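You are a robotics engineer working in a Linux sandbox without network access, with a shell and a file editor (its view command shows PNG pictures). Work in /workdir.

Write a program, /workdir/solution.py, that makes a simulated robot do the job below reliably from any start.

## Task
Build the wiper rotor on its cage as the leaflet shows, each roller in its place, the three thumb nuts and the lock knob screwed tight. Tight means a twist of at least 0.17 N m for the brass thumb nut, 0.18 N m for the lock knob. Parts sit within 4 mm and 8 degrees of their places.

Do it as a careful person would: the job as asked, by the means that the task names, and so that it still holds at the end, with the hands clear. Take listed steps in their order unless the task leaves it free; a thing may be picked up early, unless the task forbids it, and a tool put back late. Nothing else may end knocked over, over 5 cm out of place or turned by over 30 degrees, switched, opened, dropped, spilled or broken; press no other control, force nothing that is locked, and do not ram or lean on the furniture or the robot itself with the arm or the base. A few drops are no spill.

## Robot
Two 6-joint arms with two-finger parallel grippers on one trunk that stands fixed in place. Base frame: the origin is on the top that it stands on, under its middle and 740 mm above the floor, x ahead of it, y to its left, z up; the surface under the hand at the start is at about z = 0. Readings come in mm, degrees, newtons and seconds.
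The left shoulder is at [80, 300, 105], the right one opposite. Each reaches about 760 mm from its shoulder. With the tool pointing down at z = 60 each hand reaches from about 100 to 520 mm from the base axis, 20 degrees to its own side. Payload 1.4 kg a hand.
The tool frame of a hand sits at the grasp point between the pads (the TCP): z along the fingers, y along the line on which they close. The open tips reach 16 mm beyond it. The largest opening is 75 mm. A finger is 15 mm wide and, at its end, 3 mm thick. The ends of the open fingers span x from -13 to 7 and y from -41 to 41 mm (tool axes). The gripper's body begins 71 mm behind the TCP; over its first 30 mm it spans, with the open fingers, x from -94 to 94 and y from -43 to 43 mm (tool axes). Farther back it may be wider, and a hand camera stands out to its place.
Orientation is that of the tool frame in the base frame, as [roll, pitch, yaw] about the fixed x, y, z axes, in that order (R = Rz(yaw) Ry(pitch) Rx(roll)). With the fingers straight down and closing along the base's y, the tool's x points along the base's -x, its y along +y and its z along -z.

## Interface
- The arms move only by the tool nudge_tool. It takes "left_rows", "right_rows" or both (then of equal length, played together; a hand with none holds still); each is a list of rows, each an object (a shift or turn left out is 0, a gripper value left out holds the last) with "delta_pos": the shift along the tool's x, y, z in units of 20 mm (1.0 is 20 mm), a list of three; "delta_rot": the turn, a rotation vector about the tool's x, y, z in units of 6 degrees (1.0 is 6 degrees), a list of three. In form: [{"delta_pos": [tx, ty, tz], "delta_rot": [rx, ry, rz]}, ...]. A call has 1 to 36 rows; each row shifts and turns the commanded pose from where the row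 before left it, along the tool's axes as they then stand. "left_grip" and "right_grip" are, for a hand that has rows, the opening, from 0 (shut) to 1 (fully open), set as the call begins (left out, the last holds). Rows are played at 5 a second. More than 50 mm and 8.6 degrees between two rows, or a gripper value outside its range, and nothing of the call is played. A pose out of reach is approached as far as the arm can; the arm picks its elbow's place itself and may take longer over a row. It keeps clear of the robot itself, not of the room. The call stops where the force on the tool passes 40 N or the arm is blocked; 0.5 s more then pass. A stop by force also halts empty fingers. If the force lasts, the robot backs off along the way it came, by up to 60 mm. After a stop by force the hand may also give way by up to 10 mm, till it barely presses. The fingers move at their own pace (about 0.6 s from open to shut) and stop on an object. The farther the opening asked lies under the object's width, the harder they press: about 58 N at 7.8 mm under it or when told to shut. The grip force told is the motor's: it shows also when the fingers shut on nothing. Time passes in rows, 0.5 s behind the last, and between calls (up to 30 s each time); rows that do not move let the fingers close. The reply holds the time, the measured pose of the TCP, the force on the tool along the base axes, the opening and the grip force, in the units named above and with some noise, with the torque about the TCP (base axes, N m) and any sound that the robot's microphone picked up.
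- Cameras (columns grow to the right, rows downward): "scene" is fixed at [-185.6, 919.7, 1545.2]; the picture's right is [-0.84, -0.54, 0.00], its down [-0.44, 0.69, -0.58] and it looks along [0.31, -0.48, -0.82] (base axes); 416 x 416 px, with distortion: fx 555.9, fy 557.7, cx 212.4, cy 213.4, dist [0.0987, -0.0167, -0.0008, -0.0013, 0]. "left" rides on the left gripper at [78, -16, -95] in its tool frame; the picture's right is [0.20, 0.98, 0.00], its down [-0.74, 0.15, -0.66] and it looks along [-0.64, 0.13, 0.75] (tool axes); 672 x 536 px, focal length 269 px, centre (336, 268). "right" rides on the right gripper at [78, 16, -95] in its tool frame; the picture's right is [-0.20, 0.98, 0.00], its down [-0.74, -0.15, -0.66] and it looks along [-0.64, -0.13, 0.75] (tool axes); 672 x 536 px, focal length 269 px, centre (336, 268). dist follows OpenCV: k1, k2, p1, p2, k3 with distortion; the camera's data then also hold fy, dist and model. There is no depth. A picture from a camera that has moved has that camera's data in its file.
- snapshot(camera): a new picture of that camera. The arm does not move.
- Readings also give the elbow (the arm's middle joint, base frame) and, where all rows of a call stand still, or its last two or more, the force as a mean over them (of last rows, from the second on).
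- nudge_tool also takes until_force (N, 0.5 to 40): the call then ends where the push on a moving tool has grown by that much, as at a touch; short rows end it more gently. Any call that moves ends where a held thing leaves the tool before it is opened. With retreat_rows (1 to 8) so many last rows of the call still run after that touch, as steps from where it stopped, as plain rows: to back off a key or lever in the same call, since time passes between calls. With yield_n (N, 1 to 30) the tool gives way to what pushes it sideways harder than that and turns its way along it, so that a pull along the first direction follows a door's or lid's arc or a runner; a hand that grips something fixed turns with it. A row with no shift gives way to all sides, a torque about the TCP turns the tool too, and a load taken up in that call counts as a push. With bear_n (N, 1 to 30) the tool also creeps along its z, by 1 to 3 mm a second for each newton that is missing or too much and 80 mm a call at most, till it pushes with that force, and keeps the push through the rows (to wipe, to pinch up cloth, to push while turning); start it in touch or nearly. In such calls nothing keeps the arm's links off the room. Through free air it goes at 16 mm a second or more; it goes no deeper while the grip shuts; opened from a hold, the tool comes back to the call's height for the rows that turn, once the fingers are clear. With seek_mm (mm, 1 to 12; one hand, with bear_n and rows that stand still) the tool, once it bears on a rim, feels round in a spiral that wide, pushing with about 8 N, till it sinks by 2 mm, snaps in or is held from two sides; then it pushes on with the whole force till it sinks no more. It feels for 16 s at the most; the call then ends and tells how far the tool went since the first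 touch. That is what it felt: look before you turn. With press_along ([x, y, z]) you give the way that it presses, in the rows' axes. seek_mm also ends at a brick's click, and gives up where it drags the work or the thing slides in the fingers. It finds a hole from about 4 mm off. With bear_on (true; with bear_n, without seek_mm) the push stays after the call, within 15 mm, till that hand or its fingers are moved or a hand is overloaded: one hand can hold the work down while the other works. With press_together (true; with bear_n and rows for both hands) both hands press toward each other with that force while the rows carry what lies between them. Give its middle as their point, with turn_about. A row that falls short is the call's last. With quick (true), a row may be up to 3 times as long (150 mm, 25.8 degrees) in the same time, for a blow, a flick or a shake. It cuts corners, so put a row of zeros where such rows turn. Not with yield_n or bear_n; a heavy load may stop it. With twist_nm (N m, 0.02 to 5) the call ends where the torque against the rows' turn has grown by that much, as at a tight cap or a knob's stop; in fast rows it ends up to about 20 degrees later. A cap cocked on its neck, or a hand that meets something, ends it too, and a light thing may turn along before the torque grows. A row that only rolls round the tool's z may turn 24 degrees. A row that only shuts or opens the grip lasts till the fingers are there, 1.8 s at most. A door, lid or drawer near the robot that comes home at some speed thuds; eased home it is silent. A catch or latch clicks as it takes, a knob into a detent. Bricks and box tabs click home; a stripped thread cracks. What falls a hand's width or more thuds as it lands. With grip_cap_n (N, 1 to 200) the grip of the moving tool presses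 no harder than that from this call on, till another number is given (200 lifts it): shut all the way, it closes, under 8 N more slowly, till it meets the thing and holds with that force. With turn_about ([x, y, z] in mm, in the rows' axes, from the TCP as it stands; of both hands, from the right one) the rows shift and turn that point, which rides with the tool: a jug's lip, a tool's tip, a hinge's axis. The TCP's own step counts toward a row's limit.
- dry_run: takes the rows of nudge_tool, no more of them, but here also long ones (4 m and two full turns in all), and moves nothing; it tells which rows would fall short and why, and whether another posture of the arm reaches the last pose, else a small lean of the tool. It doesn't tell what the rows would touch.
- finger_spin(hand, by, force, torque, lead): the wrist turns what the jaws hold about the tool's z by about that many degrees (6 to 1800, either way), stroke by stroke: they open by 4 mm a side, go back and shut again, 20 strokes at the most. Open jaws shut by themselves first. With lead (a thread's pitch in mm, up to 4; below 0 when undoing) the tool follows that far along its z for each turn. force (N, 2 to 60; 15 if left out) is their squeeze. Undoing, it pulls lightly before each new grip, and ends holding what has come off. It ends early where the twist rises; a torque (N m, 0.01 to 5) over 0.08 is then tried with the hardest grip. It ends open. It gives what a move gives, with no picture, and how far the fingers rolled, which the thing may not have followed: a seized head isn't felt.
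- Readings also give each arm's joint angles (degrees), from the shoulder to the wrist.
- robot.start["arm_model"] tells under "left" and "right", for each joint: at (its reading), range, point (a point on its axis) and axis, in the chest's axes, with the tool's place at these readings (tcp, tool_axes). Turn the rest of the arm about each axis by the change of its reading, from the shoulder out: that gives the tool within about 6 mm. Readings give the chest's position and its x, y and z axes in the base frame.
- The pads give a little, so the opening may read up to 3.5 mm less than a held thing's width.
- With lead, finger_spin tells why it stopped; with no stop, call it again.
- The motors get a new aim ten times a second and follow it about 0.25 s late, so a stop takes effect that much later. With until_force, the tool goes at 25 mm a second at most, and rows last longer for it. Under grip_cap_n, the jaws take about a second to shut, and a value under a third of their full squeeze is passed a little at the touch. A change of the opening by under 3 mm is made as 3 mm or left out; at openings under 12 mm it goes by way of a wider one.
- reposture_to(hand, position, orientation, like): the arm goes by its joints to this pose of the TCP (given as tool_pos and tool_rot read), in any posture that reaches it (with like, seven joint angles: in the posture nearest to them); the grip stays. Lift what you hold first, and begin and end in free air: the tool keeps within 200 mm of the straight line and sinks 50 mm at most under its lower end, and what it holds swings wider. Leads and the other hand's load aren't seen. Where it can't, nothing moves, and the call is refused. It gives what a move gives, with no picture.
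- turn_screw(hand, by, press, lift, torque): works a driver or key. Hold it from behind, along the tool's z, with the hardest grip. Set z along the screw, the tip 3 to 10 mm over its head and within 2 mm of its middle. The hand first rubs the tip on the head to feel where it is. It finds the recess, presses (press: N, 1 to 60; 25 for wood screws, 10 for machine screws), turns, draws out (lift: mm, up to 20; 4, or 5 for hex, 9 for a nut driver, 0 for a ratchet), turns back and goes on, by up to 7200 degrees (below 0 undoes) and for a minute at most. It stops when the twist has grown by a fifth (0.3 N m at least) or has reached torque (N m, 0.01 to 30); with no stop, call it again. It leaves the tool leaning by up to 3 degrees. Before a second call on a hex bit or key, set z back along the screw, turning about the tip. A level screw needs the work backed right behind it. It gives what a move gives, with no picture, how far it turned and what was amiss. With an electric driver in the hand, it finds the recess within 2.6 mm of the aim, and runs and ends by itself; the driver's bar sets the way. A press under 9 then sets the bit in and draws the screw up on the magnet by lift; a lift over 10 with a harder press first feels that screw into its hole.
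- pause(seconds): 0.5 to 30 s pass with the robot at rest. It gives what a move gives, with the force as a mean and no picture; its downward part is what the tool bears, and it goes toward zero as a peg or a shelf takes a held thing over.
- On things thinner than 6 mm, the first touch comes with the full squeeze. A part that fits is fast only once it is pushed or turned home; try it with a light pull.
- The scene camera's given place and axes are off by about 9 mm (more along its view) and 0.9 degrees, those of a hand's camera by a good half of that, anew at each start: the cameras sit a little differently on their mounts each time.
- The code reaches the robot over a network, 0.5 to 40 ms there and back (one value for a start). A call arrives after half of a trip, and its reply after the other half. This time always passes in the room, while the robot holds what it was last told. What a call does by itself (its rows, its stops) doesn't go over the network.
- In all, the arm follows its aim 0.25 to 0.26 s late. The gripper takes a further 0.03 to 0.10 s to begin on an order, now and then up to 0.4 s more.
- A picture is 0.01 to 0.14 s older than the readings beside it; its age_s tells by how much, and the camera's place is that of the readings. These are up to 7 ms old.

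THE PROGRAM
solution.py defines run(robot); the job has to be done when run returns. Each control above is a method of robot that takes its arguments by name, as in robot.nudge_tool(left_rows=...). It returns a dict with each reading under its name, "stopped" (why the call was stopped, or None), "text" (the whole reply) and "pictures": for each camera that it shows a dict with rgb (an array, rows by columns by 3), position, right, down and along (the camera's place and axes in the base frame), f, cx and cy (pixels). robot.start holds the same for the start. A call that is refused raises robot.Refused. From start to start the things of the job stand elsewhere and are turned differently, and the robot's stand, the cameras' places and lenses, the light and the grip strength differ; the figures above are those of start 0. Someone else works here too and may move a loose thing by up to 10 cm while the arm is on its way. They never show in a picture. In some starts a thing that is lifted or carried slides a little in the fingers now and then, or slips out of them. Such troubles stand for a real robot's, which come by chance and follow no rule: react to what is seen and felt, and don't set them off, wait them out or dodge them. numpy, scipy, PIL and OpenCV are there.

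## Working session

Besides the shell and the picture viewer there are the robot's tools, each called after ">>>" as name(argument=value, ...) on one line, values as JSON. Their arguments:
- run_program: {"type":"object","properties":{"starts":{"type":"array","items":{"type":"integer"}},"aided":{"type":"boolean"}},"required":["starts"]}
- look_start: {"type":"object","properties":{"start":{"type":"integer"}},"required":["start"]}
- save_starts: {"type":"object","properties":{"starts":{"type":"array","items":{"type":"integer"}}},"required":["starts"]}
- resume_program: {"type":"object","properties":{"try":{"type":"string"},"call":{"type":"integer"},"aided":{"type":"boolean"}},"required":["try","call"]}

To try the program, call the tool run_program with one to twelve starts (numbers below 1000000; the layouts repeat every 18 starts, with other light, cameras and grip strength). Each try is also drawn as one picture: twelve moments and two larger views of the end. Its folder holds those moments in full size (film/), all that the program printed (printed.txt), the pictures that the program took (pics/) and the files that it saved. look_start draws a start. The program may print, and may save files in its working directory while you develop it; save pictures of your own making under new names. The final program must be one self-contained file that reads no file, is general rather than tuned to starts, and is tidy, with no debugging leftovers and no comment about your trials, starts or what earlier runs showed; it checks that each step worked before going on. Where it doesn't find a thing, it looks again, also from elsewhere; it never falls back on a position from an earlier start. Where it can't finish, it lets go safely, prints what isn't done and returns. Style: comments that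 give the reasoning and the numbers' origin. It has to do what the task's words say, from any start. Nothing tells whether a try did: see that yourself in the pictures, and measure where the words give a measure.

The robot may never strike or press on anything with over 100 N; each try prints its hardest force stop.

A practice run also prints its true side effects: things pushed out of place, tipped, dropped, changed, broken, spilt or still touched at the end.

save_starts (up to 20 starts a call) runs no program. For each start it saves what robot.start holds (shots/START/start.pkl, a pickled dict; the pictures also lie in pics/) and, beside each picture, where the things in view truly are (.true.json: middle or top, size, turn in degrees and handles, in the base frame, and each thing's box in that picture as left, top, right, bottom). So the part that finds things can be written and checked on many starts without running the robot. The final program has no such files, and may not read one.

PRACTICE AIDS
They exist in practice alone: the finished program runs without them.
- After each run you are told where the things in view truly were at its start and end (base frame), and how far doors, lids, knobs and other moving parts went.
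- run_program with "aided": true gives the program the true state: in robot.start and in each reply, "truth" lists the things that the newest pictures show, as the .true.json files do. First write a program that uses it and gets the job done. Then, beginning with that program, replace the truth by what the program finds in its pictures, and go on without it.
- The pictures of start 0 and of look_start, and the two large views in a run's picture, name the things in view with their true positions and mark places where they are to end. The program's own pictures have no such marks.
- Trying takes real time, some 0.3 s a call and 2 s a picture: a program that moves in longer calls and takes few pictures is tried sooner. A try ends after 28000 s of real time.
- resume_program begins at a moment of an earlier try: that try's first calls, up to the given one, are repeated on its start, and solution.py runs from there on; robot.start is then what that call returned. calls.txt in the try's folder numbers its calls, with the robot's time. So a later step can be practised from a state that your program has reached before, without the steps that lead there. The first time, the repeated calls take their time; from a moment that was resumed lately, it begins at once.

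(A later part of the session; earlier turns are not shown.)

```bash
cd /workdir && cat src/h_find.py
```

```text
# ---------------------------------------------------------------- finding things on the table


class Patch:
    """A grid of cells over a piece of the table."""

    CELL = 3.0

    def __init__(self, low, high):
        self.x, self.y = np.mgrid[low[0]:high[0]:self.CELL, low[1]:high[1]:self.CELL]
        self.free = np.ones(self.x.shape, bool)  # where parts can be
        self.rails = ~self.free  # where white rollers are not looked for
        self.raised = self.within(np.eye(4), (-80, 75), (-85, 85))  # where the ground is some 10 mm high, as on the jig's plate

    def from_above(self, view, image, z):
        """What an image of the view holds where each cell shows at the height z; 0 outside it."""
        lens = np.array([[view.f, 0, view.centre[0]], [0, view.f, view.centre[1]], [0, 0, 1]])
        back = inv(view.T)
        H = lens @ np.c_[back[:3, 1] * self.CELL, back[:3, 0] * self.CELL, apply(back, [self.x[0, 0], self.y[0, 0], z])]
        depth = H[2, 0] * np.arange(self.x.shape[1]) + H[2, 1] * np.arange(self.x.shape[0])[:, None] + H[2, 2]
        return cv2.warpPerspective(image, H, self.x.shape[::-1], flags=cv2.INTER_NEAREST | cv2.WARP_INVERSE_MAP) * (depth > 30)

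    def count(self, views, colour, z):
        """For each cell, how many views see it at the height z, and how many of them see the colour there."""
        marks = np.array([self.from_above(view, view.open * (1 + view.coloured(colour)), z) for view in views])
        return (marks > 0).sum(axis=0), (marks == 2).sum(axis=0)

    def near(self, at, radius):
        return np.hypot(self.x - at[0], self.y - at[1]) < radius

    def seen_from(self, T):
        """The cells' x and y in the frame T."""
        return np.moveaxis(apply(inv(T), np.dstack([self.x, self.y, 0 * self.x])), -1, 0)[:2]

    def within(self, T, across, along):
        """The cells in a rectangle of the frame T."""
        x, y = self.seen_from(T)
        return (x > across[0]) & (x < across[1]) & (y > along[0]) & (y < along[1])

    def relief(self, views):
        """How high things may stand on each cell: wherever a picture shows the mat, its line of sight is empty."""
        levels = np.array([4, 11, 18, 27, 37, 50, 65, 85, 110, 140, 175, 210, 250, 290])
        seen, empty = np.swapaxes([self.count(views, "mat", z) for z in levels], 0, 1)
        # Shiny parts mirror the mat now and then, so of many pictures a few may disagree.
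        return np.r_[0, levels[1:], 330][np.cumprod(empty <= seen // 8, axis=0).sum(axis=0)]

    def points(self, height):
        """Points on the tops and the walls of a map of heights."""
        height = ndimage.maximum_filter(height, 2)[::2, ::2]
        x, y, lowest = self.x[::2, ::2], self.y[::2, ::2], ndimage.minimum_filter(height, 3)
        points = [np.c_[x[height > 0], y[height > 0], height[height > 0]]]
        for z in range(3, 330, 7):
            wall = (lowest < z) & (z < height)
            points.append(np.c_[x[wall], y[wall], np.full(wall.sum(), z)])
        return np.vstack(points)

    def spots(self, votes, patterns, count):
        """The best places for any of the patterns (parts at the origin): votes on it, and none just round it.

        The votes are given for one level, that of its face, or for several, each of which then cuts a slice from it.
        """
        size = int((patterns[0].kind.size + 8) / self.CELL)
        cells = np.mgrid[-size:size + 1, -size:size + 1].reshape(2, -1).T * self.CELL
        scores = np.zeros((len(patterns),) + self.x.shape)
        for (number, pattern), level in itertools.product(enumerate(patterns), votes):
            face = (on_face(pattern, cells) if len(votes) == 1 else in_slice(pattern, cells, level)).reshape(2 * size + 1, -1)
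            away = ndimage.distance_transform_edt(~ndimage.binary_fill_holes(face), self.CELL)
            halo = (away > 3.5) & (away < 9.5)
            scores[number] += cv2.filter2D(votes[level], -1, face / face.sum() - 0.7 * halo / halo.sum()) / len(votes)
        score, which = scores.max(axis=0), scores.argmax(axis=0)
        peaks = np.argwhere((score == ndimage.maximum_filter(score, max(7, size - 3))) & (score > 0.2))
        best = sorted(map(tuple, peaks), key=lambda cell: -score[cell])[:count]
        return [shifted(patterns[which[cell]].T, [self.x[cell], self.y[cell], 10 * self.raised[cell]]) for cell in best]


def face_level(part):
    """The height at which a part's colour shows best: flanks mirror the mat, faces that look up do not."""
    if part.upright:
        return part.middle[2] + part.kind.face - part.kind.waist
    low, high = part.heights()
    return low + min(0.75 * (high - low), 25)


def on_face(part, places):
    """Which of the places the part covers, as seen from straight above."""
    return part.hides(np.c_[places, np.full(len(places), -20.0)], part.middle + Z * 1e5)


def in_slice(part, places, z):
    """Which of the places lie in the part at the height z."""
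    x, y, radius, bottom, top, _ = part.shape.solids.T
    a, b, c = apply(inv(part.T), np.c_[places, np.full(len(places), z)]).T[..., None]
    return ((np.hypot(a - x, b - y) < radius) & (bottom < c) & (c < top)).any(axis=1)


def colour_share(part, views):
    """How much of a part has its colour in the views: of its face or, as that may glare, of its whole skin."""
    places = part.middle[:2] + grid(part.kind.size, 2)
    places = places[on_face(part, places)]
    regions = np.c_[places, np.full(len(places), face_level(part))], surface(part, 4)
    shares = [max(view.coloured(part.kind.colour)[pixel][clear].mean() for pixel, clear in spots)
              for view in views for spots in [[view.locate(points) for points in regions]] if all(clear.any() for _, clear in spots)]
    return float(np.median(shares)) if shares else 0.0


def likeness(share, part, views):
    """How like the part the pictures look, from 0 to 1: by the share of its edges that show, and by its colour."""
    if part.heights()[0] < -5:
        # So deep in the table it cannot be; the disc fits like that when it is taken to be the wrong way up.
        return 0.0
    if part.sprawls:
        # Its underside mirrors the mat, but its many edges are telling enough.
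        return share
    return share * (0.4 + 0.6 * colour_share(part, views))


def behind_arm(view, arm, point):
    """Whether an arm hides a point: the camera's own up to the elbow, or the other one, which is parked."""
    own = arm is view.arm
    middles, radii = limb_balls(arm, view.q if own else PARKED)
    return (from_line(middles, view.eye, point) < radii - 8)[:16 if own else None].any()


def good_views(thing, views, count=5):
    """The views that show most of a thing, from near by."""
    points, arms = surface(thing, 9), {view.arm for view in views}
    shares = [view.locate(points)[1].mean() * (not any(behind_arm(view, arm, thing.at) for arm in arms)) for view in views]
    ranked = sorted(zip(shares, views), key=lambda pair: np.linalg.norm(pair[1].eye - thing.at) / (pair[0] + 0.01) ** 3)
    return [view for share, view in ranked if share > 0.6][:count]


ON_TABLE = np.array([8, 8, 0.5, 0.01, 0.01, 20])  # how far off a first guess of a part on the table may be
LYING = np.array([8, 8, 3, 0.01, 0.01, 20])  # round parts lie up to 2 mm lower than their outline has it
ANYHOW = np.array([8, 8, 8, 10, 10, 20])
CLOSE_BY = np.array([5, 5, 0.7, 0.01, 0.01, 5])  # the same for a part that has been found, in a new picture


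@functools.lru_cache(12)
def edge_directions(view):
    """For each pixel a vector at twice the angle of its edge, so that light-to-dark and dark-to-light are alike."""
    smooth = cv2.GaussianBlur(view.fine / np.float32(64), (0, 0), 1)
    dx, dy = (cv2.Sobel(smooth, -1, *order) / 8 for order in ((1, 0), (0, 1)))
    field = (dy * dy - dx * dx).sum(axis=2) - 2j * (dx * dy).sum(axis=2)
    # From 3 grey levels a pixel on, an edge counts in full.
    return ndimage.gaussian_filter(field / (abs(field) + 3 ** 2), 1.5) * view.open


def leaning_turns(part):
    """How a part may be turned that has fallen about as guessed, and leans on something."""
    # One step moves its far end by 6 mm.
    step = math.degrees(6 / max(part.kind.radius, part.kind.height / 2, 20))
    spins = range(0, 120, 8) if part.kind is SPIDER else (-10, 0, 10) if part.lies else [0]
    return [rmat([a, b, 0]) @ rmat(Z * spin) @ part.T[:3, :3]
            for spin in spins for a, b in grid(15 if part.kind is SPIDER else 30 if part.kind in (RING, DISC) else 20, step)]


def lying_turns(part):
    """How a part may be turned that lies.  With one side on the jig's plate or the ring's stand, the spider is rolled by 8 degrees."""
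    return [rmat(Z * bearing) @ rmat(-Y * part.tilt) @ rmat(Z * roll)
            for bearing in range(0, 180 if part.kind.either_way else 360, 8) for roll in ((0, -8, 8) if part.sprawls else [0])]


def poses_by_edges(part, turns, views):
    """The poses, near a rough one and with one of the turns, in which a part's edges best run along those of the pictures."""
    reach = 36 if part.sprawls else min(part.kind.size * 0.6, 24)
    shifts = np.array([[x, y, z] for x, y in grid(reach, 3) for z in ((0, 6) if part.sprawls else (0, 5, 11))])
    scored = []
    for turn in turns:
        turned, agreements = part.kind.resting(part.middle * [1, 1, 0], turn), []
        for view in views:
            rows = part.shape.outline(apply(inv(turned.T), view.eye))[::3]
            rows = rows[~turned.hides(apply(turned.T, rows[:, :3]), view.eye)]
            points = apply(turned.T, rows[:, :3])
            along = unit(view.project(points + 0.1 * rows[:, 3:] @ turn.T)[0] - view.project(points)[0]) @ [1, 1j]
            x, y, depth = (((points - view.eye) @ view.T[:3, :3]).T[:, None].astype(np.float32)
                           + (shifts @ view.T[:3, :3]).T[..., None].astype(np.float32))
            column, row = (np.clip(a / depth * view.f + middle + 0.5, 0, size - 1).astype(int)
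                           for a, middle, size in zip((x, y), view.centre.tolist(), view.size.tolist()))
            agreements.append((edge_directions(view)[row, column] * np.conj(along ** 2).astype(np.complex64)).real)
        score = np.hstack(agreements).mean(axis=1)
        scored.append((score.max(), shifted(turned.T, shifts[score.argmax()])))
    return [T for _, T in sorted(scored, key=lambda pair: -pair[0])[:8]]


def examine(part, views, others, least_views, leaning=False):
    """Fits a part, from a rough pose, to the views.  Returns its likeness and the part as fitted."""
    kind, views = part.kind, good_views(part, views)
    if len(views) < least_views:
        return 0.0, part
    if leaning or part.lies:
        # Seen from above, a short part that lies is nearly square; only its edges tell which way it points.
        starts = poses_by_edges(part, leaning_turns(part) if leaning else lying_turns(part), views[:4])
        part, spread, reaches = kind.at(starts[0]), ANYHOW if leaning or part.sprawls else LYING, (6, 5, 4, 3, 2, 2)
    elif kind is RING:
        # It often leans a little on its stand.
        starts, spread, reaches = around(part.T, 6, 3), ANYHOW, (10, 8, 6, 5, 4, 3, 2)
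    else:
        starts, spread, reaches = around(part.T, 6, 3), ON_TABLE, (4, 3, 2, 2)
    share, part = fit(part, starts, views, spread, others, reaches=reaches)
    if kind in (RING, COUPLING):
        share, part = fit(part, [part.T @ pose(turn=rmat(Z * by)) for by in range(0, kind.period, 5)], views, spread, others)
    # With one picture only, or with the freedom to lean, more things would fit.
    return likeness(share, part, views) * (1 if len(views) > 1 else 0.85) * (0.9 if leaning else 1), part


def candidates(kind, tilt, views, patch, others, fallen):
    """Parts of a kind that may rest on the patch with this tilt, each with its likeness."""
    whole_turn = 180 if kind.either_way else 360
    turns = range(0, whole_turn, 15) if tilt % 180 else range(0, 120, 10) if kind is SPIDER else [0]
    patterns = [kind.resting(Z * 7 * (kind is RING and not fallen), rmat(Z * turn) @ rmat(-Y * tilt)) for turn in turns]
    # A spider that lies has no one face: its shaft slopes, and one of its arms stands up.
    levels = (9, 18, 27, 45, 65) if patterns[0].sprawls else [face_level(patterns[0])]
    # Wide parts cannot fall between the rods, where the cage's inner rim looks just like the disc.
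    free, votes = patch.free & ~(patch.rails & (kind is LONG)) & ~patch.near((0, 0), 40 * (kind.radius > 20)), {}
    for level in levels:
        seen, hits = np.where(patch.raised, patch.count(views, kind.colour, level + 10), patch.count(views, kind.colour, level))
        votes[level] = free * hits / np.maximum(seen, min(2, len(views)))
    # The jig is of steel as well, and so yields many false spots for steel parts.
    guesses = [kind.at(T) for T in patch.spots(votes, patterns, kind.count + (9 if fallen and kind.colour == "steel" else 4))]
    # One picture may take a part that lies for one that stands, or the other way round.
    scored = [examine(guess, views, others, 1 + fallen) for guess in guesses]
    if fallen and not patterns[0].sprawls:
        # What fits only in part may lean on something.
        halfway = sorted([i for i, (score, _) in enumerate(scored) if 0.2 < score < 0.75], key=lambda i: -scored[i][0])
        scored += [examine(scored[i][1] if guesses[i].lies else guesses[i], views, others, 2, leaning=True) for i in halfway[:2]]
    return scored


def other_way_up(part, views, others):
    """The part turned end for end, if that suits the pictures better; else None.

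    Upside down, a nut shows nearly all the edges of an upright one and those of its hub as well; with the disc it is
    the other way round.  So it is not the share of the edges that tells, but how many more of them show than fail to.
    """
    def evidence(thing):
        matches = [Match(view, thing, 2, others) for view in views]
        return sum(2 * match.agreement() - len(match.offset) for match in matches) - 1000 * (thing.heights()[0] < -5)

    kind = part.kind
    if 180 not in kind.tilts or part.lies:
        return None
    # Either its widest piece has been seen at the right height, or its lowest point has.
    over = kind.at(part.T @ pose(Z * 2 * kind.waist, rmat(Y * 180)))
    guesses = over, kind.resting(np.r_[part.middle[:2], max(part.heights()[0], 0)], over.T[:3, :3])
    over = max((fit(guess, around(guess.T, 10, 2), views, CLOSE_BY, others, reaches=(5, 4, 3, 2, 2))[1] for guess in guesses), key=evidence)
    return over if evidence(over) > evidence(part) else None


def overlap(a, b):
    """Whether two parts cannot both be where they are thought to be.  Under a spider that lies there is room."""
    return a.sprawls == b.sprawls and np.linalg.norm((a.middle - b.middle)[:2]) < 0.6 * (min(a.kind.radius, 28) + min(b.kind.radius, 28))


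def find_parts(wanted, views, patch, known, fallen=False):
    """Finds as many as it can of the wanted parts (a list of kinds); the best fit wins where two lie at one place."""
    scored = [pair for kind in KINDS if kind in wanted for tilt in (kind.tilts if fallen else [0])
              for pair in candidates(kind, tilt, views, patch, [JIG] + known, fallen)]
    found = []
    for score, part in sorted(scored, key=lambda pair: -pair[0]):
        missing = wanted.count(part.kind) > sum(other.kind is part.kind for other in found)
        if score > 0.55 and missing and not any(overlap(part, other) for other in found + known):
            part = fallen and other_way_up(part, good_views(part, views), [JIG] + known) or part
            part.score = score
            found.append(part)
    return found


def base_frame(hands):
    """Where the robot's base truly lies in the world, by the two shoulders."""
    left, right = (apply(hand.arm.foot(), hand.arm.shoulder) for hand in hands)
    turn = rmat(Z * (heading(left - right) - 90))
    return pose((left + right) / 2 * [1, 1, 0] - turn @ [60, 0, 0], turn)


def ground_points(views, patch, parts):
    """Points all over the mat and the jig's plate, where a part that falls is likely to come to lie."""
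    ground = (patch.count(views, "mat", 0)[1] > 0) | patch.within(np.eye(4), (-92, 86), (-97, 97))
    for part in parts:
        ground |= patch.near(part.at, part.kind.radius + 10)
    return np.c_[patch.x[ground], patch.y[ground]]


def fixed_points(views, patch, base, parts):
    """Points on everything that stays where it is: the robot, the jig, the ring's stand, the leaflet and the like."""
    height = patch.relief(views)
    # The jig and the robot have models of their own.  Beside its feet the robot hides the mat, and behind them the table ends.
    known = patch.within(np.eye(4), (-92, 86), (-97, 97)) | patch.within(base, (-900, 125), (-900, 900))
    for part in parts:
        known |= patch.near(part.at, part.kind.radius + 10)
    height[~ndimage.binary_opening((height > 0) & ~known, np.ones((3, 3)))] = 0
    # Where no mat shows behind a thing, the relief is as high as can be.  But only the leaflet, at the far side, is
    # tall, and it leans back from its foot by 30 degrees (taken as 27).
    seen, hits = patch.count(views, "white", 8)
    ahead, aside = patch.seen_from(base)
    tall, strip = (height > 60) & (ahead > 450), ((aside - aside.min()) // 25).astype(int)
    foot = ndimage.minimum_filter1d(ndimage.minimum(np.where(tall, ahead, 999), strip, range(strip.max() + 1)), 3)
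    height = np.minimum(height, np.where(tall, 6 + 2 * (ahead - foot[strip]), 60 * (seen > 0)))
    # The ring's stand is a white rectangle with rails 12 mm high; the ring hides some of it.
    white = ndimage.binary_opening((hits > 0.6 * seen) & ~patch.within(np.eye(4), (-85, 80), (-90, 90)), np.ones((2, 2)))
    for part in parts:
        if part.kind is not RING:
            white &= ~patch.near(part.at, part.kind.radius + 5)
    labels, _ = ndimage.label(ndimage.binary_dilation(white | (patch.count(views, "tan", 15)[1] > 0.5 * seen), iterations=2))
    for number, cells in enumerate(ndimage.find_objects(labels), 1):
        own = white & (labels == number)
        if own.sum() > 30 and 70 < max(labels[cells].shape) * patch.CELL < 220:
            height[ndimage.binary_dilation(labels == number, iterations=3)] = 0
            height[ndimage.find_objects(own.astype(int))[0]] = 12
    plate = np.mgrid[-80:76:5, -85:86:5, 3:11:7].reshape(3, -1).T
    return [patch.points(height), plate, surface(JIG, 4), apply(base, np.vstack([trunk_points(), FOOT_PLATE, FOOT_PLATE * [1, -1, 1]]))]
```

```bash
cd /workdir && cat dev.py ex.sh hooks.py; cat src/d_models.py
```

```text
# loads the program's sources into the caller's namespace, with helpers for offline work
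import glob,pickle,sys,os,time
for _f in sorted(glob.glob('/workdir/src/*.py')): exec(compile(open(_f).read(),_f,'exec'))
from show import load
from scipy.spatial.transform import Rotation as Rot
np.set_printoptions(precision=2,suppress=True,linewidth=220)
View.rgb=property(lambda s: s.fine/np.float32(64))
def read_T(r,h): return pose(r[h+'_tool_pos'],Rot.from_euler('xyz',r[h+'_tool_rot'],degrees=True).as_matrix())
def cam_T(pic): return pose(pic['position'],np.array([pic['right'],pic['down'],pic['along']]).T)
def old_views(run,h,tags):
    L=[l for l in load(run) if l['cam']==h]
    A=Arm(1 if h=='left' else -1,inv(read_T(L[0]['r'],h))@cam_T(L[0]['pic']))
    return A,{t:[View(A,A.read_joints(read_T(l['r'],h)),l['r'][h+'_finger_gap'],l['pic']) for l in L if l['tag']==t] for t in tags}
def paint(view,things,k=2,masked=True,gamma=.8,mask=False):
    im=cv2.resize((255*(view.rgb/255)**gamma).astype(np.uint8),None,fx=k,fy=k,interpolation=cv2.INTER_CUBIC)
    if mask:
        cs=cv2.findContours(cv2.resize(view.open,None,fx=k,fy=k),cv2.RETR_LIST,cv2.CHAIN_APPROX_NONE)[0]; cv2.drawContours(im,cs,-1,(0,255,255),1)
    for t in things:
        for p in Match(view,t,2,things,masked).pixels: cv2.circle(im,tuple(np.round((p+.5)*k-.5).astype(int).tolist()),1,(255,0,255),-1)
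    return im
def runlog(run):
    R=pickle.load(open(f'/workdir/runs/{run}/log.pkl','rb'))
    return R
def pic_of(l):
    p=l['pic']
    return dict(p,rgb=cv2.imdecode(np.frombuffer(p['rgb'],np.uint8),1)) if isinstance(p['rgb'],bytes) else p
def view_of(l):
    A=Arm(1 if l['h']=='left' else -1,l['mount']); A.errors,A.placement=l['errors'].copy(),l['placement']
    return View(A,l['q'],l['gap'],pic_of(l))
def kind_named(n): return [k for k in KINDS if k.name==n][0]
def LOG_(*a): print(*a)
def put(im,name='a'): cv2.imwrite(f'/workdir/v/{name}.png',np.ascontiguousarray(im[...,::-1]))
def tile(ims,cols): 
    ims=list(ims)+[0*ims[0]]*(-len(ims)%cols); return np.vstack([np.hstack(ims[i:i+cols]) for i in range(0,len(ims),cols)])
def embed_marks(*pairs):
    out=[]
    for run,call in pairs:
        M=runlog(run)['marks']; out.append(dict(M[call],fixed=M['fixed']))
    embed(out)
def replay(run,tags=None,fresh=False):
    "views of a run, per hand, with arms as last logged (or uncalibrated)"
    L=runlog(run)['log']; arms={}; V={'left':[],'right':[]}
    for l in L:
        A=arms[l['h']]=Arm(1 if l['h']=='left' else -1,l['mount'])
        if not fresh: A.errors,A.placement=l['errors'].copy(),l['placement']
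    for n,l in enumerate(L):
        if tags is None or l['tag'] in tags:
            v=View(arms[l['h']],l['q'],l['gap'],pic_of(l)); v.n=n; v.tag=l['tag']; v.truth=l['truth']; V[l['h']].append(v)
    return arms,V
def calibrated(run):
    f=f'/workdir/v/cal_{run}.pkl'; A,V=replay(run,('round',),fresh=True)
    if os.path.exists(f):
        for h,(e,p,sl) in pickle.load(open(f,'rb')).items():
            A[h].errors,A[h].placement=e,p
            for v,s in zip(V[h],sl): v.update(s)
        return A,V
    for h in V:
        place_arm(A[h],V[h]); calibrate_on_edges(A[h],V[h],[],PLATE,(6,5,4,3)); calibrate_on_edges(A[h],V[h],[v for v in V[h] if v.gap>70],JIG,(4,3,3,2,2))
    pickle.dump({h:(A[h].errors,A[h].placement,[v.slack for v in V[h]]) for h in V},open(f,'wb'))
    return A,V
def truths(run):
    "every thing that the run's pictures showed, by first sighting"
    out=[]
    for l in runlog(run)['log']:
        for t in l['truth'] or []:
            if not any(t['name']==o['name'] and np.linalg.norm(np.subtract(t['centre'],o['centre']))<8 for o in out): out.append(t)
    return out
def embed(obj,path='/workdir/state.py'):
    import base64,zlib
    open(path,'w').write('import base64,zlib,pickle\nSTATE=pickle.loads(zlib.decompress(base64.b64decode("%s")))\n'%base64.b64encode(zlib.compress(pickle.dumps(obj))).decode())
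def fit_model(fn,p,spread,T,views,free=(3,3,.2,.2,.2,5),reaches=(6,5,4,3,3,2,2,2)):
    "fits a parametric shape and its pose to several views"
    names=list(p); x=np.array([p[k] for k in names],float); x0=x.copy(); sp=np.array([spread.get(k,2) for k in names]); T0=T
    mk=lambda x: fn(**dict(zip(names,x)))
    for reach in reaches:
        n=len(x); E=Equations(n+6+6*len(views)); E.expect(np.arange(n),x0-x,sp); E.expect(n+np.arange(6),between(T,T0),free)
        th=Thing('x',mk(x),T); alt=[mk(x+1e-4*e) for e in np.eye(n)]; ag=[]
        for i,v in enumerate(views):
            si=n+6+6*i+np.arange(6); E.expect(si,-v.slack,SLACK*1.5)
            m=Match(v,th,reach); eye=apply(inv(T),v.eye); o=th.shape.outline(eye)[:,:3]
            if not len(m.points): continue
            k=cKDTree(apply(T,o)).query(m.points)[1]
            J=np.array([((((a.outline(eye)[:,:3]-o)[k]/1e-4)@T[:3,:3].T)*m.gradient).sum(1) if len(a.outline(eye))==len(o) else 0*k for a in alt]).T
            E.add(np.r_[np.arange(n+6),si],np.c_[J,m.rows(T[:3,3]),-m.rows(v.eye)],m.offset,m.weights()*4); ag.append(round(m.agreement()/len(m.points),2))
        s=E.solve(); x=x+s[:n]; T=twisted(T,s[n:n+6])
        for i,v in enumerate(views): v.update(v.slack+s[n+6+6*i:n+12+6*i])
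    print({k:round(float(a),2) for k,a in zip(names,x)},'at',T[:3,3],rvec(T),ag)
    return Thing('x',mk(x),T)
def crop(view,things,c,size,out=400,dots=True,gamma=.7,masked=True):
    p,d=view.project(np.asarray(c,float)); r=view.f*size/d; k=out/(2*r)
    M=np.array([[k,0,out/2-k*p[0]],[0,k,out/2-k*p[1]]])
    im=cv2.warpAffine((255*(view.rgb/255)**gamma).astype(np.uint8),M,(out,out),flags=cv2.INTER_CUBIC)
    for t in things if dots else []:
        for q in Match(view,t,2,things,masked).pixels: cv2.circle(im,tuple(np.round((q-p)*k+out/2).astype(int).tolist()),1,(255,0,255),-1)
    return im
RUNS={int(r.split('start')[1]):r for r in ['007_start0','007_start15','007_start17']+[f'008_start{i}' for i in (2,3,4,5,6)]+[f'012_start{i}' for i in (1,7,8,9,10,11,12,13,14,16)]}
RUNS=dict(sorted(RUNS.items()))
def kind_of(name): return [k for k in KINDS if k.name in name][0] if any(k.name in name for k in KINDS) else None
def world_truth(run,A):
    "true parts in the world frame, by the mean of both arms' idea of the base"
    out=[]
    for t in truths(run):
        k=kind_of(t['name'])
        if k: out.append((k,apply(base_of(A),t['centre'])*[1,1,0],t))
    return out
def base_of(A):
    l,r=[apply(A[h].foot(),A[h].shoulder) for h in ('left','right')]; R=rmat(Z*(heading(l-r)-90))
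    return pose((l+r)/2*[1,1,0]-R@[60,0,0],R)
def found_parts(s): return [[k for k in KINDS if k.name==n][0].at(T) for n,T in pickle.load(open(f'/workdir/v/parts{s}.pkl','rb'))]
def mosaic(views,low,high,z=10,cell=1.):
    P=Patch.__new__(Patch); P.CELL=cell; P.__init__(low,high); acc=0; n=0
    for v in views:
        m=P.from_above(v,v.open,z)[...,None]*1./(np.sqrt((P.x-v.eye[0])**2+(P.y-v.eye[1])**2+v.eye[2]**2)[...,None]/300)**8
        acc=acc+m*np.dstack([P.from_above(v,np.ascontiguousarray(v.rgb[...,c]*MAT_COLOUR[c]/v.mat[c]),z) for c in range(3)]); n=n+m
    return np.clip(acc/(n+1e-9),0,255).astype(np.uint8)[::-1,::-1].copy()
class H:
    def __init__(s,name,arm): s.name=name; s.arm=arm; s.q=PARKED.copy(); s.gap=75
def crop2(view,part,hiders,c,size,out=330,masked=True,extra=()):
    im=crop(view,[],c,size,out); p,d=view.project(np.asarray(c,float)); k=out/(2*view.f*size/d)
    for t,col in [(part,(255,0,255))]+[(e,(0,255,255)) for e in extra]:
        m=Match(view,t,2,hiders,masked)
        for q,o,s in zip(m.pixels,m.offset,m.strength): cv2.circle(im,tuple(np.round((q-p)*k+out/2).astype(int).tolist()),1,col if abs(o)<1 and s>.3 else (255,255,0),-1)
    return im
def held_at(l): return kind_named(l['held'][0]).at(l['held'][1].copy())
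def regauge(R,call,size=32,out=400):
    "replays the gauge whose picture was this call"
    l=[l for l in R['log'] if l['call']==call][0]; v=view_of(l); b=bench_at(R,max(k for k in R['marks'] if k!='fixed' and k<=call))
    h=[h for h in b.hands if h.name==l['h']][0]; h.q=l['q']; h.gap=l['gap']; h.held=held_at(l); h.look=lambda: v
    gauge(b,h); part=h.held.kind.at(h.tool@h.held.T); hid=[JIG]+b.mounted+[part,Gripper(v.tool,v.gap)]
    return crop2(v,part,hid,part.at+Z*min(0,part.kind.height/2-6),size,out,masked=False,extra=[ROD_TIPS])
class FH(Hand):
    def __init__(s,name,arm,q=PARKED): s.name=name; s.arm=arm; s.q=q.copy(); s.aim=q.copy(); s.lag=np.zeros(6); s.gap=s.opening=75; s.held=None; s.rows=0; s.refused=[]
    def allowed(s,goals): return min(from_robot(s.arm,q,s.opening) for q in goals)>-4
    def play(s,goals,opening=None,**k):
        s.q=goals[-1].copy(); s.aim=s.q+s.lag; s.rows+=len(goals)
        if opening is not None: s.gap=s.opening=opening
def bench_at(R,call=None):
    M=R['marks']; S=M[call or min(k for k in M if k!='fixed')]; b=Bench.__new__(Bench); b.hands=[]
    for n,d in zip(('left','right'),S['hands']):
        A=Arm(1 if n=='left' else -1,d['mount']); A.errors,A.placement=d['errors'],d['placement']; h=FH(n,A,d['q']); h.gap=d['gap']; h.opening=d['opening']; b.hands.append(h)
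        h.held=kind_named(d['held'][0][0]).at(d['held'][0][1]) if d['held'] else None
    b.active=b.hands[0]; b.doubted=[]; b.overlooked=[]; b.pending=None; b.views=[]; b.base=S['base']; b.fixed=[p/4 for p in M['fixed'][:4]]; b.ground=M['fixed'][4]/4 if len(M['fixed'])>4 else None; b.chance=np.random.default_rng(0); b.loose,b.mounted=[[kind_named(n).at(T) for n,T in S[k]] for k in ('loose','mounted')]
    return b
def layout(s):
    "a bench with fake hands for a surveyed layout"
    f=f'/workdir/v/bench{s}.pkl'
    if not os.path.exists(f):
        A,V=calibrated(RUNS[s]); b=Bench.__new__(Bench); b.hands=[FH(h,A[h]) for h in ('left','right')]; b.base=base_frame(b.hands)
        fixed=fixed_points(V['left']+V['right'],b.table(),b.base,found_parts(s))
        pickle.dump(([(A[h].told_mount,A[h].errors,A[h].placement) for h in ('left','right')],fixed),open(f,'wb'))
    arms,fixed=pickle.load(open(f,'rb')); b=Bench.__new__(Bench); b.hands=[]
    for n,side,(m,e,p) in zip(('left','right'),(1,-1),arms):
        A=Arm(side,m); A.errors,A.placement=e,p; b.hands.append(FH(n,A))
    b.base=base_frame(b.hands); b.fixed=fixed; b.loose=found_parts(s); b.mounted=[]; b.active=b.hands[0]; b.doubted=[]; b.overlooked=[]; b.pending=None; b.views=[]; b.chance=np.random.default_rng(0)
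    return b
def state_before(R,call): return bench_at(R,max(k for k in R['marks'] if k!='fixed' and k<=call))
def shot(R,call): return [l for l in R['log'] if l['call']==call][0]
ex(){ awk -v a=$2 -v b=$3 '{s=$0; sub(/^!!/,"",s); if(match(s,/^\[[0-9]+/)){n=substr(s,2,RLENGTH-1)+0; if(n>=a&&n<=b)print}}' runs/${RUN:-028}_start$1/printed.txt | grep -v -e '] seen' -e SOUND | sed -E 's/ +/ /g; s/ [0-9]+s\]/]/; s/Trouble with the //' | cut -c1-${4:-170}; }
# ---- development only
import pickle,time,os,base64,zlib
np.set_printoptions(precision=2,suppress=True,linewidth=220)
LOG=[]; TAG=['']; WALL={}; ROBOT=[None]; MARKS={}
def LOG_(*a): print('[%d %.0fs]'%(ROBOT[0].n,ROBOT[0].t),*[round(x,2) if isinstance(x,float) else x for x in a])
def look(self):
    r=self.robot.snapshot(camera=self.name); pic=r['pictures'][self.name]
    v=View(self.arm,self.q,self.gap,pic)
    LOG.append(dict(h=self.name,q=self.q,gap=self.gap,tag=TAG[0],aim=self.aim.copy(),t=self.reply['t'],call=ROBOT[0].n,truth=r.get('truth'),errors=self.arm.errors.copy(),placement=self.arm.placement,mount=self.arm.told_mount,
        held=self.held and (self.held.kind.name,self.held.T.copy()),pic=dict(rgb=cv2.imencode('.png',np.asarray(pic['rgb'],np.uint8))[1].tobytes(),f=pic['f'],cx=pic['cx'],cy=pic['cy'])))
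    v.n=len(LOG)-1
    return v
Hand.look=look
def save(**k): pickle.dump(dict(log=LOG,marks=MARKS,**k),open('log.pkl','wb'))
class Timed:
    def __init__(s,r): s.r=r; s.start=r.start; s.Refused=r.Refused; WALL['t0']=time.time(); s.n=0; s.t=0; ROBOT[0]=s; s.truth=None
    def fake(s):
        s.start=dict(s.start,pictures={h:dict(position=np.zeros(3),right=X,down=Y,along=Z) for h in ('left','right')}); return s
    def __getattr__(s,n):
        f=getattr(s.r,n)
        def g(**k):
            t=time.time(); s.n+=1; o=f(**k); [print('SOUND',o[x]) for x in o if 'sound' in x or 'heard' in x]; WALL[n]=WALL.get(n,0)+time.time()-t; s.t=o.get('t',s.t); s.truth=o.get('truth') or s.truth; return o
        return g
def wall(): print('wall %.0f cpu %.0f'%(time.time()-WALL['t0'],time.process_time()),{k:round(v) for k,v in WALL.items() if k!='t0'})
def things_out(ps): return [(p.kind.name,p.T.copy()) for p in ps]
def things_in(ps): return [[k for k in KINDS if k.name==n][0].at(T) for n,T in ps]
def mark(b,name,**extra):
    "keeps all that a resumed try needs"
    if 'fixed' not in MARKS: MARKS['fixed']=[np.round(p*4).astype(np.int16) for p in b.fixed+[b.ground]]
    MARKS[ROBOT[0].n]=dict(name=name,call=ROBOT[0].n,base=b.base,loose=things_out(b.loose),mounted=things_out(b.mounted),extra=extra,
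        hands=[dict(errors=h.arm.errors.copy(),placement=h.arm.placement,mount=h.arm.told_mount,aim=h.aim.copy(),lag=h.lag.copy(),opening=h.opening,q=h.q.copy(),gap=h.gap,held=things_out([h.held] if h.held else [])) for h in b.hands])
    LOG_('MARK',name)
def restore(robot):
    "the embedded state whose postures are those of robot.start"
    class Stub(Hand):
        def note(s,r):
            if 'left_tool_pos' in r: Hand.note(s,r)
    robot.fake(); b=Bench(robot)
    S=min(STATE,key=lambda S:sum(span(h.q,d['q']) for h,d in zip(b.hands,S['hands']))+abs(S.get('t',0)-robot.start['t'])*('t' in S))
    b.base=S['base']; b.loose=things_in(S['loose']); b.mounted=things_in(S['mounted']); b.fixed=[p/4 for p in S['fixed']]; robot.n=S['call']; robot.t=robot.start['t']
    for h,d in zip(b.hands,S['hands']):
        h.arm.errors,h.arm.placement,h.arm.told_mount,h.aim,h.lag,h.opening=d['errors'],d['placement'],d['mount'],d['aim'],d['lag'],d['opening']
        h.held=(things_in(d['held'])+[None])[0]
    print('restored',S['name'],S['call'],[round(span(h.q,d['q']),1) for h,d in zip(b.hands,S['hands'])])
    return b,S
def tr(name): return [(t['centre'],t['yaw'],t['tilt'],t['foot_top_z']) for t in ROBOT[0].truth or [] if name in t['name'] and t['foot_top_z'][0]>16]
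# ---------------------------------------------------------------- what the gripper, the jig and the parts look like

# All sizes that the task does not give were measured in the hand cameras' pictures.


def box(x, y, z):
    return np.array([[a, b, c] for a in x for b in y for c in z], float)


def finger_shape(sign):
    """Three straight pieces of one finger's outline, in the tool frame with y counted from its pad."""
    ends = np.array([[(6.76, 2.95, 11.4), (6.56, 6.6, -8.4)], [(6.65, 8.8, -16), (7.55, 19.85, -45)],
                     [(-11.5, -0.2, 7), (-52.7, 2.2, -37.8)]]) * [1, sign, 1]
    return Shape(edges=[segment(a, b, 12) for a, b in ends], fillers=[drum(0.5, -71, -70)])


FINGER_TIP = np.vstack([box((7, -4), (0, 2.6), (16,)), box((7, -30), (0, 7.5), (-12,))])
FINGER_ROOT = np.vstack([FINGER_TIP[4:], box((9, -74), (3, 26), (-57, -82)), box((-90,), (3, 26), (-62, -82))])
CARRIAGE = box((12, -94), (-46, 46), (-68, -96))


def gripper_outline(gap):
    """The gripper as convex pieces, each given by its corners."""
    return [(piece + Y * gap / 2) * [1, sign, 1] for piece in (FINGER_TIP, FINGER_ROOT) for sign in (1, -1)] + [CARRIAGE]


def faces(corners):
    """The planes that bound a convex body: rows of a normal and an offset."""
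    return np.unique(np.round(ConvexHull(corners).equations, 4), axis=0)


class Gripper:
    """A gripper as something that hides things.  It counts 1 mm bigger, since its own edges are not wanted."""

    def __init__(self, T, gap):
        self.T, self.pieces = T, [faces(corners) - [0, 0, 0, 1] for corners in gripper_outline(gap)]

    def ball(self):
        return apply(self.T, [-30, 0, -50]), 100

    def hides(self, points, eye):
        back, hidden = inv(self.T), np.zeros(len(points), bool)
        for planes in self.pieces:
            a, b = (apply(back, p) @ planes[:, :3].T + planes[:, 3] for p in (points, eye))
            crossing = a / (a - b + 1e-9)
            hidden |= np.where(a > b, crossing, 0).max(axis=1) < np.where(a < b, crossing, 1).min(axis=1)
        return hidden


# The jig, measured in pictures from many sides.  Its rods are named by the dots at their feet.
RODS = {"green": polar(40, 0), "red": polar(40, 120), "yellow": polar(40, -120)}
DOTS = {"green": np.array([62.8, 0.8, 10]), "red": np.array([-30.75, 55, 10]), "yellow": np.array([-30.8, -53.2, 10])}
CAGE_TOP, SPIDER_SEAT, ROD_SHOULDER, ROD_TOP = 18.0, 156.8, 157.5, 175.0
ROD_DRUMS = [d for at in RODS.values() for d in (drum(4, CAGE_TOP, ROD_SHOULDER, at=at), drum(3, ROD_SHOULDER, ROD_TOP, at=at))]
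PLATE_EDGES = [polygon([(-79.8, -84.9), (74.4, -84.9), (74.4, 84.9), (-79.8, 84.9)], 10, 7),
               polygon([(-77.4, -42.8), (-66.1, -42.8), (-66.1, 42.8), (-77.4, 42.8)], 10, 5),
               circle(49.9, CAGE_TOP), circle(28.9, CAGE_TOP)] + [circle(9, 10, at) for at in DOTS.values()]
PLATE_FILLERS = [drum(49.9, 10, CAGE_TOP, 28.9)] + [drum(9, 10, 19, at=polar(52, b)) for b in (60, 180, 300)]
PLATE = Thing("jig", Shape(edges=PLATE_EDGES, fillers=PLATE_FILLERS + ROD_DRUMS), np.eye(4))
ROD_TIPS = Thing("jig", Shape([drum(r, bottom, top, at=at) for at in RODS.values()
                               for r, bottom, top in ((4, 120, ROD_SHOULDER), (3, ROD_SHOULDER, ROD_TOP))]), np.eye(4))
JIG = Thing("jig", Shape(ROD_DRUMS, PLATE_EDGES, PLATE_FILLERS), np.eye(4))


def hexagon(radius, z):
    return polygon([polar(radius, b)[:2] for b in range(0, 360, 60)], z, 1.7)


def spider_shape():
    edges, fillers = [hexagon(6.35, 60.5)], [drum(5.5, 41.6, 60.5)]
    edges += [segment(polar(6.35, b, 41.6), polar(6.35, b, 60.5), 4) for b in range(0, 360, 60)]
    for b in (0, 120, 240):
        one_arm = [circle(3.25, 6, (40, 0), 10)]
        for z in (0, 6):
            one_arm += [segment(polar(16.5, 60 * side, z), [41, 10.05 * side, z], 8) for side in (1, -1)]
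            one_arm += [np.roll(circle(10.1, z, (40, 0), 20), 5, axis=0)[:10]]
        edges.append(np.vstack(one_arm) @ np.kron(np.eye(2), rmat(Z * b)).T)
        fillers += [drum(10.1, 0, 6, 3.25, polar(40, b))] + [drum(13.6 - r / 10, 0, 6, at=polar(r, b)) for r in (5, 11, 17, 22, 26)]
    return Shape([drum(9, 6, 28.2), drum(6.75, 28.2, 41.6), drum(2.9, 60.5, 72.2)], edges, fillers)


class Kind:
    """A sort of part.  Its frame has its origin in the middle of its underside, as it is to be mounted.

    Its colour shows best at the height "face".  It is gripped across "width": when upright with the fingertips
    down at the height "reach" or, if need be, up to "spare" higher; when lying at its "waist".  It looks the same
    after a turn by "period" about its axis (0: after any turn), and "either_way" if it may also be upside down.
    After a fall its axis has one of the "tilts", and it settles into such a tilt by itself from "catch" degrees
    off (by its centre of weight).
    """

    def __init__(self, name, count, colour, shape, face, width, reach, spare, waist, tilts, catch, period=0, either_way=False):
        self.name, self.count, self.colour, self.shape, self.face = name, count, colour, shape, face
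        self.width, self.reach, self.spare, self.waist, self.tilts, self.catch = width, reach, spare, waist, tilts, catch
        self.period, self.either_way = period, either_way
        solids = shape.solids
        self.height = solids[:, 4].max()
        self.radius = (np.hypot(solids[:, 0], solids[:, 1]) + solids[:, 2]).max()
        self.size = max(self.radius, min(self.height, 45))

    def at(self, T):
        return Part(self, self.shape, T)

    def resting(self, spot, turn):
        """The part, so turned, with its waist over the spot and its lowest point as high as the spot."""
        part = self.at(pose(spot - turn @ Z * self.waist, turn))
        return self.at(shifted(part.T, Z * (spot[2] - part.heights()[0])))


class Part(Thing):
    @property
    def tilt(self):
        tilt = angle(self.T[:3, 2], Z)
        return min(tilt, 180 - tilt) if self.kind.either_way else tilt

    @property
    def upright(self):
        return self.tilt < 25

    @property
    def lies(self):
        return 25 <= self.tilt < 155

    @property
    def sprawls(self):
        """Whether it is the spider and has fallen over; it then rests on two arms and the tip of its shaft."""
        return self.kind is SPIDER and not self.upright

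    @property
    def middle(self):
        return apply(self.T, Z * self.kind.waist)

    def heights(self):
        """How high its lowest and its highest point are."""
        x, y, radius, bottom, top, _ = self.shape.solids.T
        ends = np.array([apply(self.T, np.c_[x, y, z])[:, 2] for z in (bottom, top)])
        rim = radius * math.sin(math.radians(self.tilt))
        return (ends - rim).min(), (ends + rim).max()


def roller(name, colour, height):
    return Kind(name + " roller", 4, colour, Shape([drum(10, 0, height, 4.5)]), face=height, width=20,
                reach=max(4, height - 24), spare=min(height - 11, 17), waist=height / 2, tilts=(0, 90), catch=11, either_way=True)


LONG, MEDIUM, SHORT = roller("long", "white", 42), roller("medium", "brown", 32), roller("short", "black", 22)
RING = Kind("guide ring", 1, "tan", Shape([drum(50, 0, 8, 30)], [circle(4.7, 8, at, 12) for at in RODS.values()]),
            face=8, width=20, reach=3, spare=0, waist=4, tilts=(0,), catch=11, period=120, either_way=True)
SPIDER = Kind("drive spider", 1, "steel", spider_shape(),
              face=6, width=18, reach=10, spare=10, waist=20, tilts=(0, 112), catch=36, period=120)
NUT = Kind("thumb nut", 3, "brass", Shape([drum(11, 4.5, 13.8, 3.3), drum(7.3, 0, 4.5, 3.3)]),
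           face=13.8, width=22, reach=3.5, spare=4.5, waist=9, tilts=(0, 45, 90, 180), catch=16)
DISC = Kind("spreader disc", 1, "steel", Shape([drum(28.2, 0, 2.2), drum(11.6, 4, 13, 7.2)], [], [drum(11.6, 0, 4, 7.2)]),
            face=2.2, width=23, reach=4.5, spare=2.5, waist=1, tilts=(0, 180), catch=72)
COUPLING = Kind("hex coupling", 1, "blue", Shape([drum(14.1, 0, 20.2)], [hexagon(6.7, 0), hexagon(6.7, 20.2)]),
                face=20.2, width=24.2, reach=4, spare=9, waist=10, tilts=(0, 90), catch=16, period=60, either_way=True)
KNOB = Kind("lock knob", 1, "black", Shape([drum(15.1, 5, 13.2), drum(8, 0, 5)], [circle(13.1, 15.8)], [drum(13.1, 13.2, 15.8)]),
            face=13.2, width=30, reach=3.5, spare=4.5, waist=9, tilts=(0, 90, 180), catch=11)
KINDS = [LONG, MEDIUM, SHORT, RING, SPIDER, NUT, DISC, COUPLING, KNOB]
```

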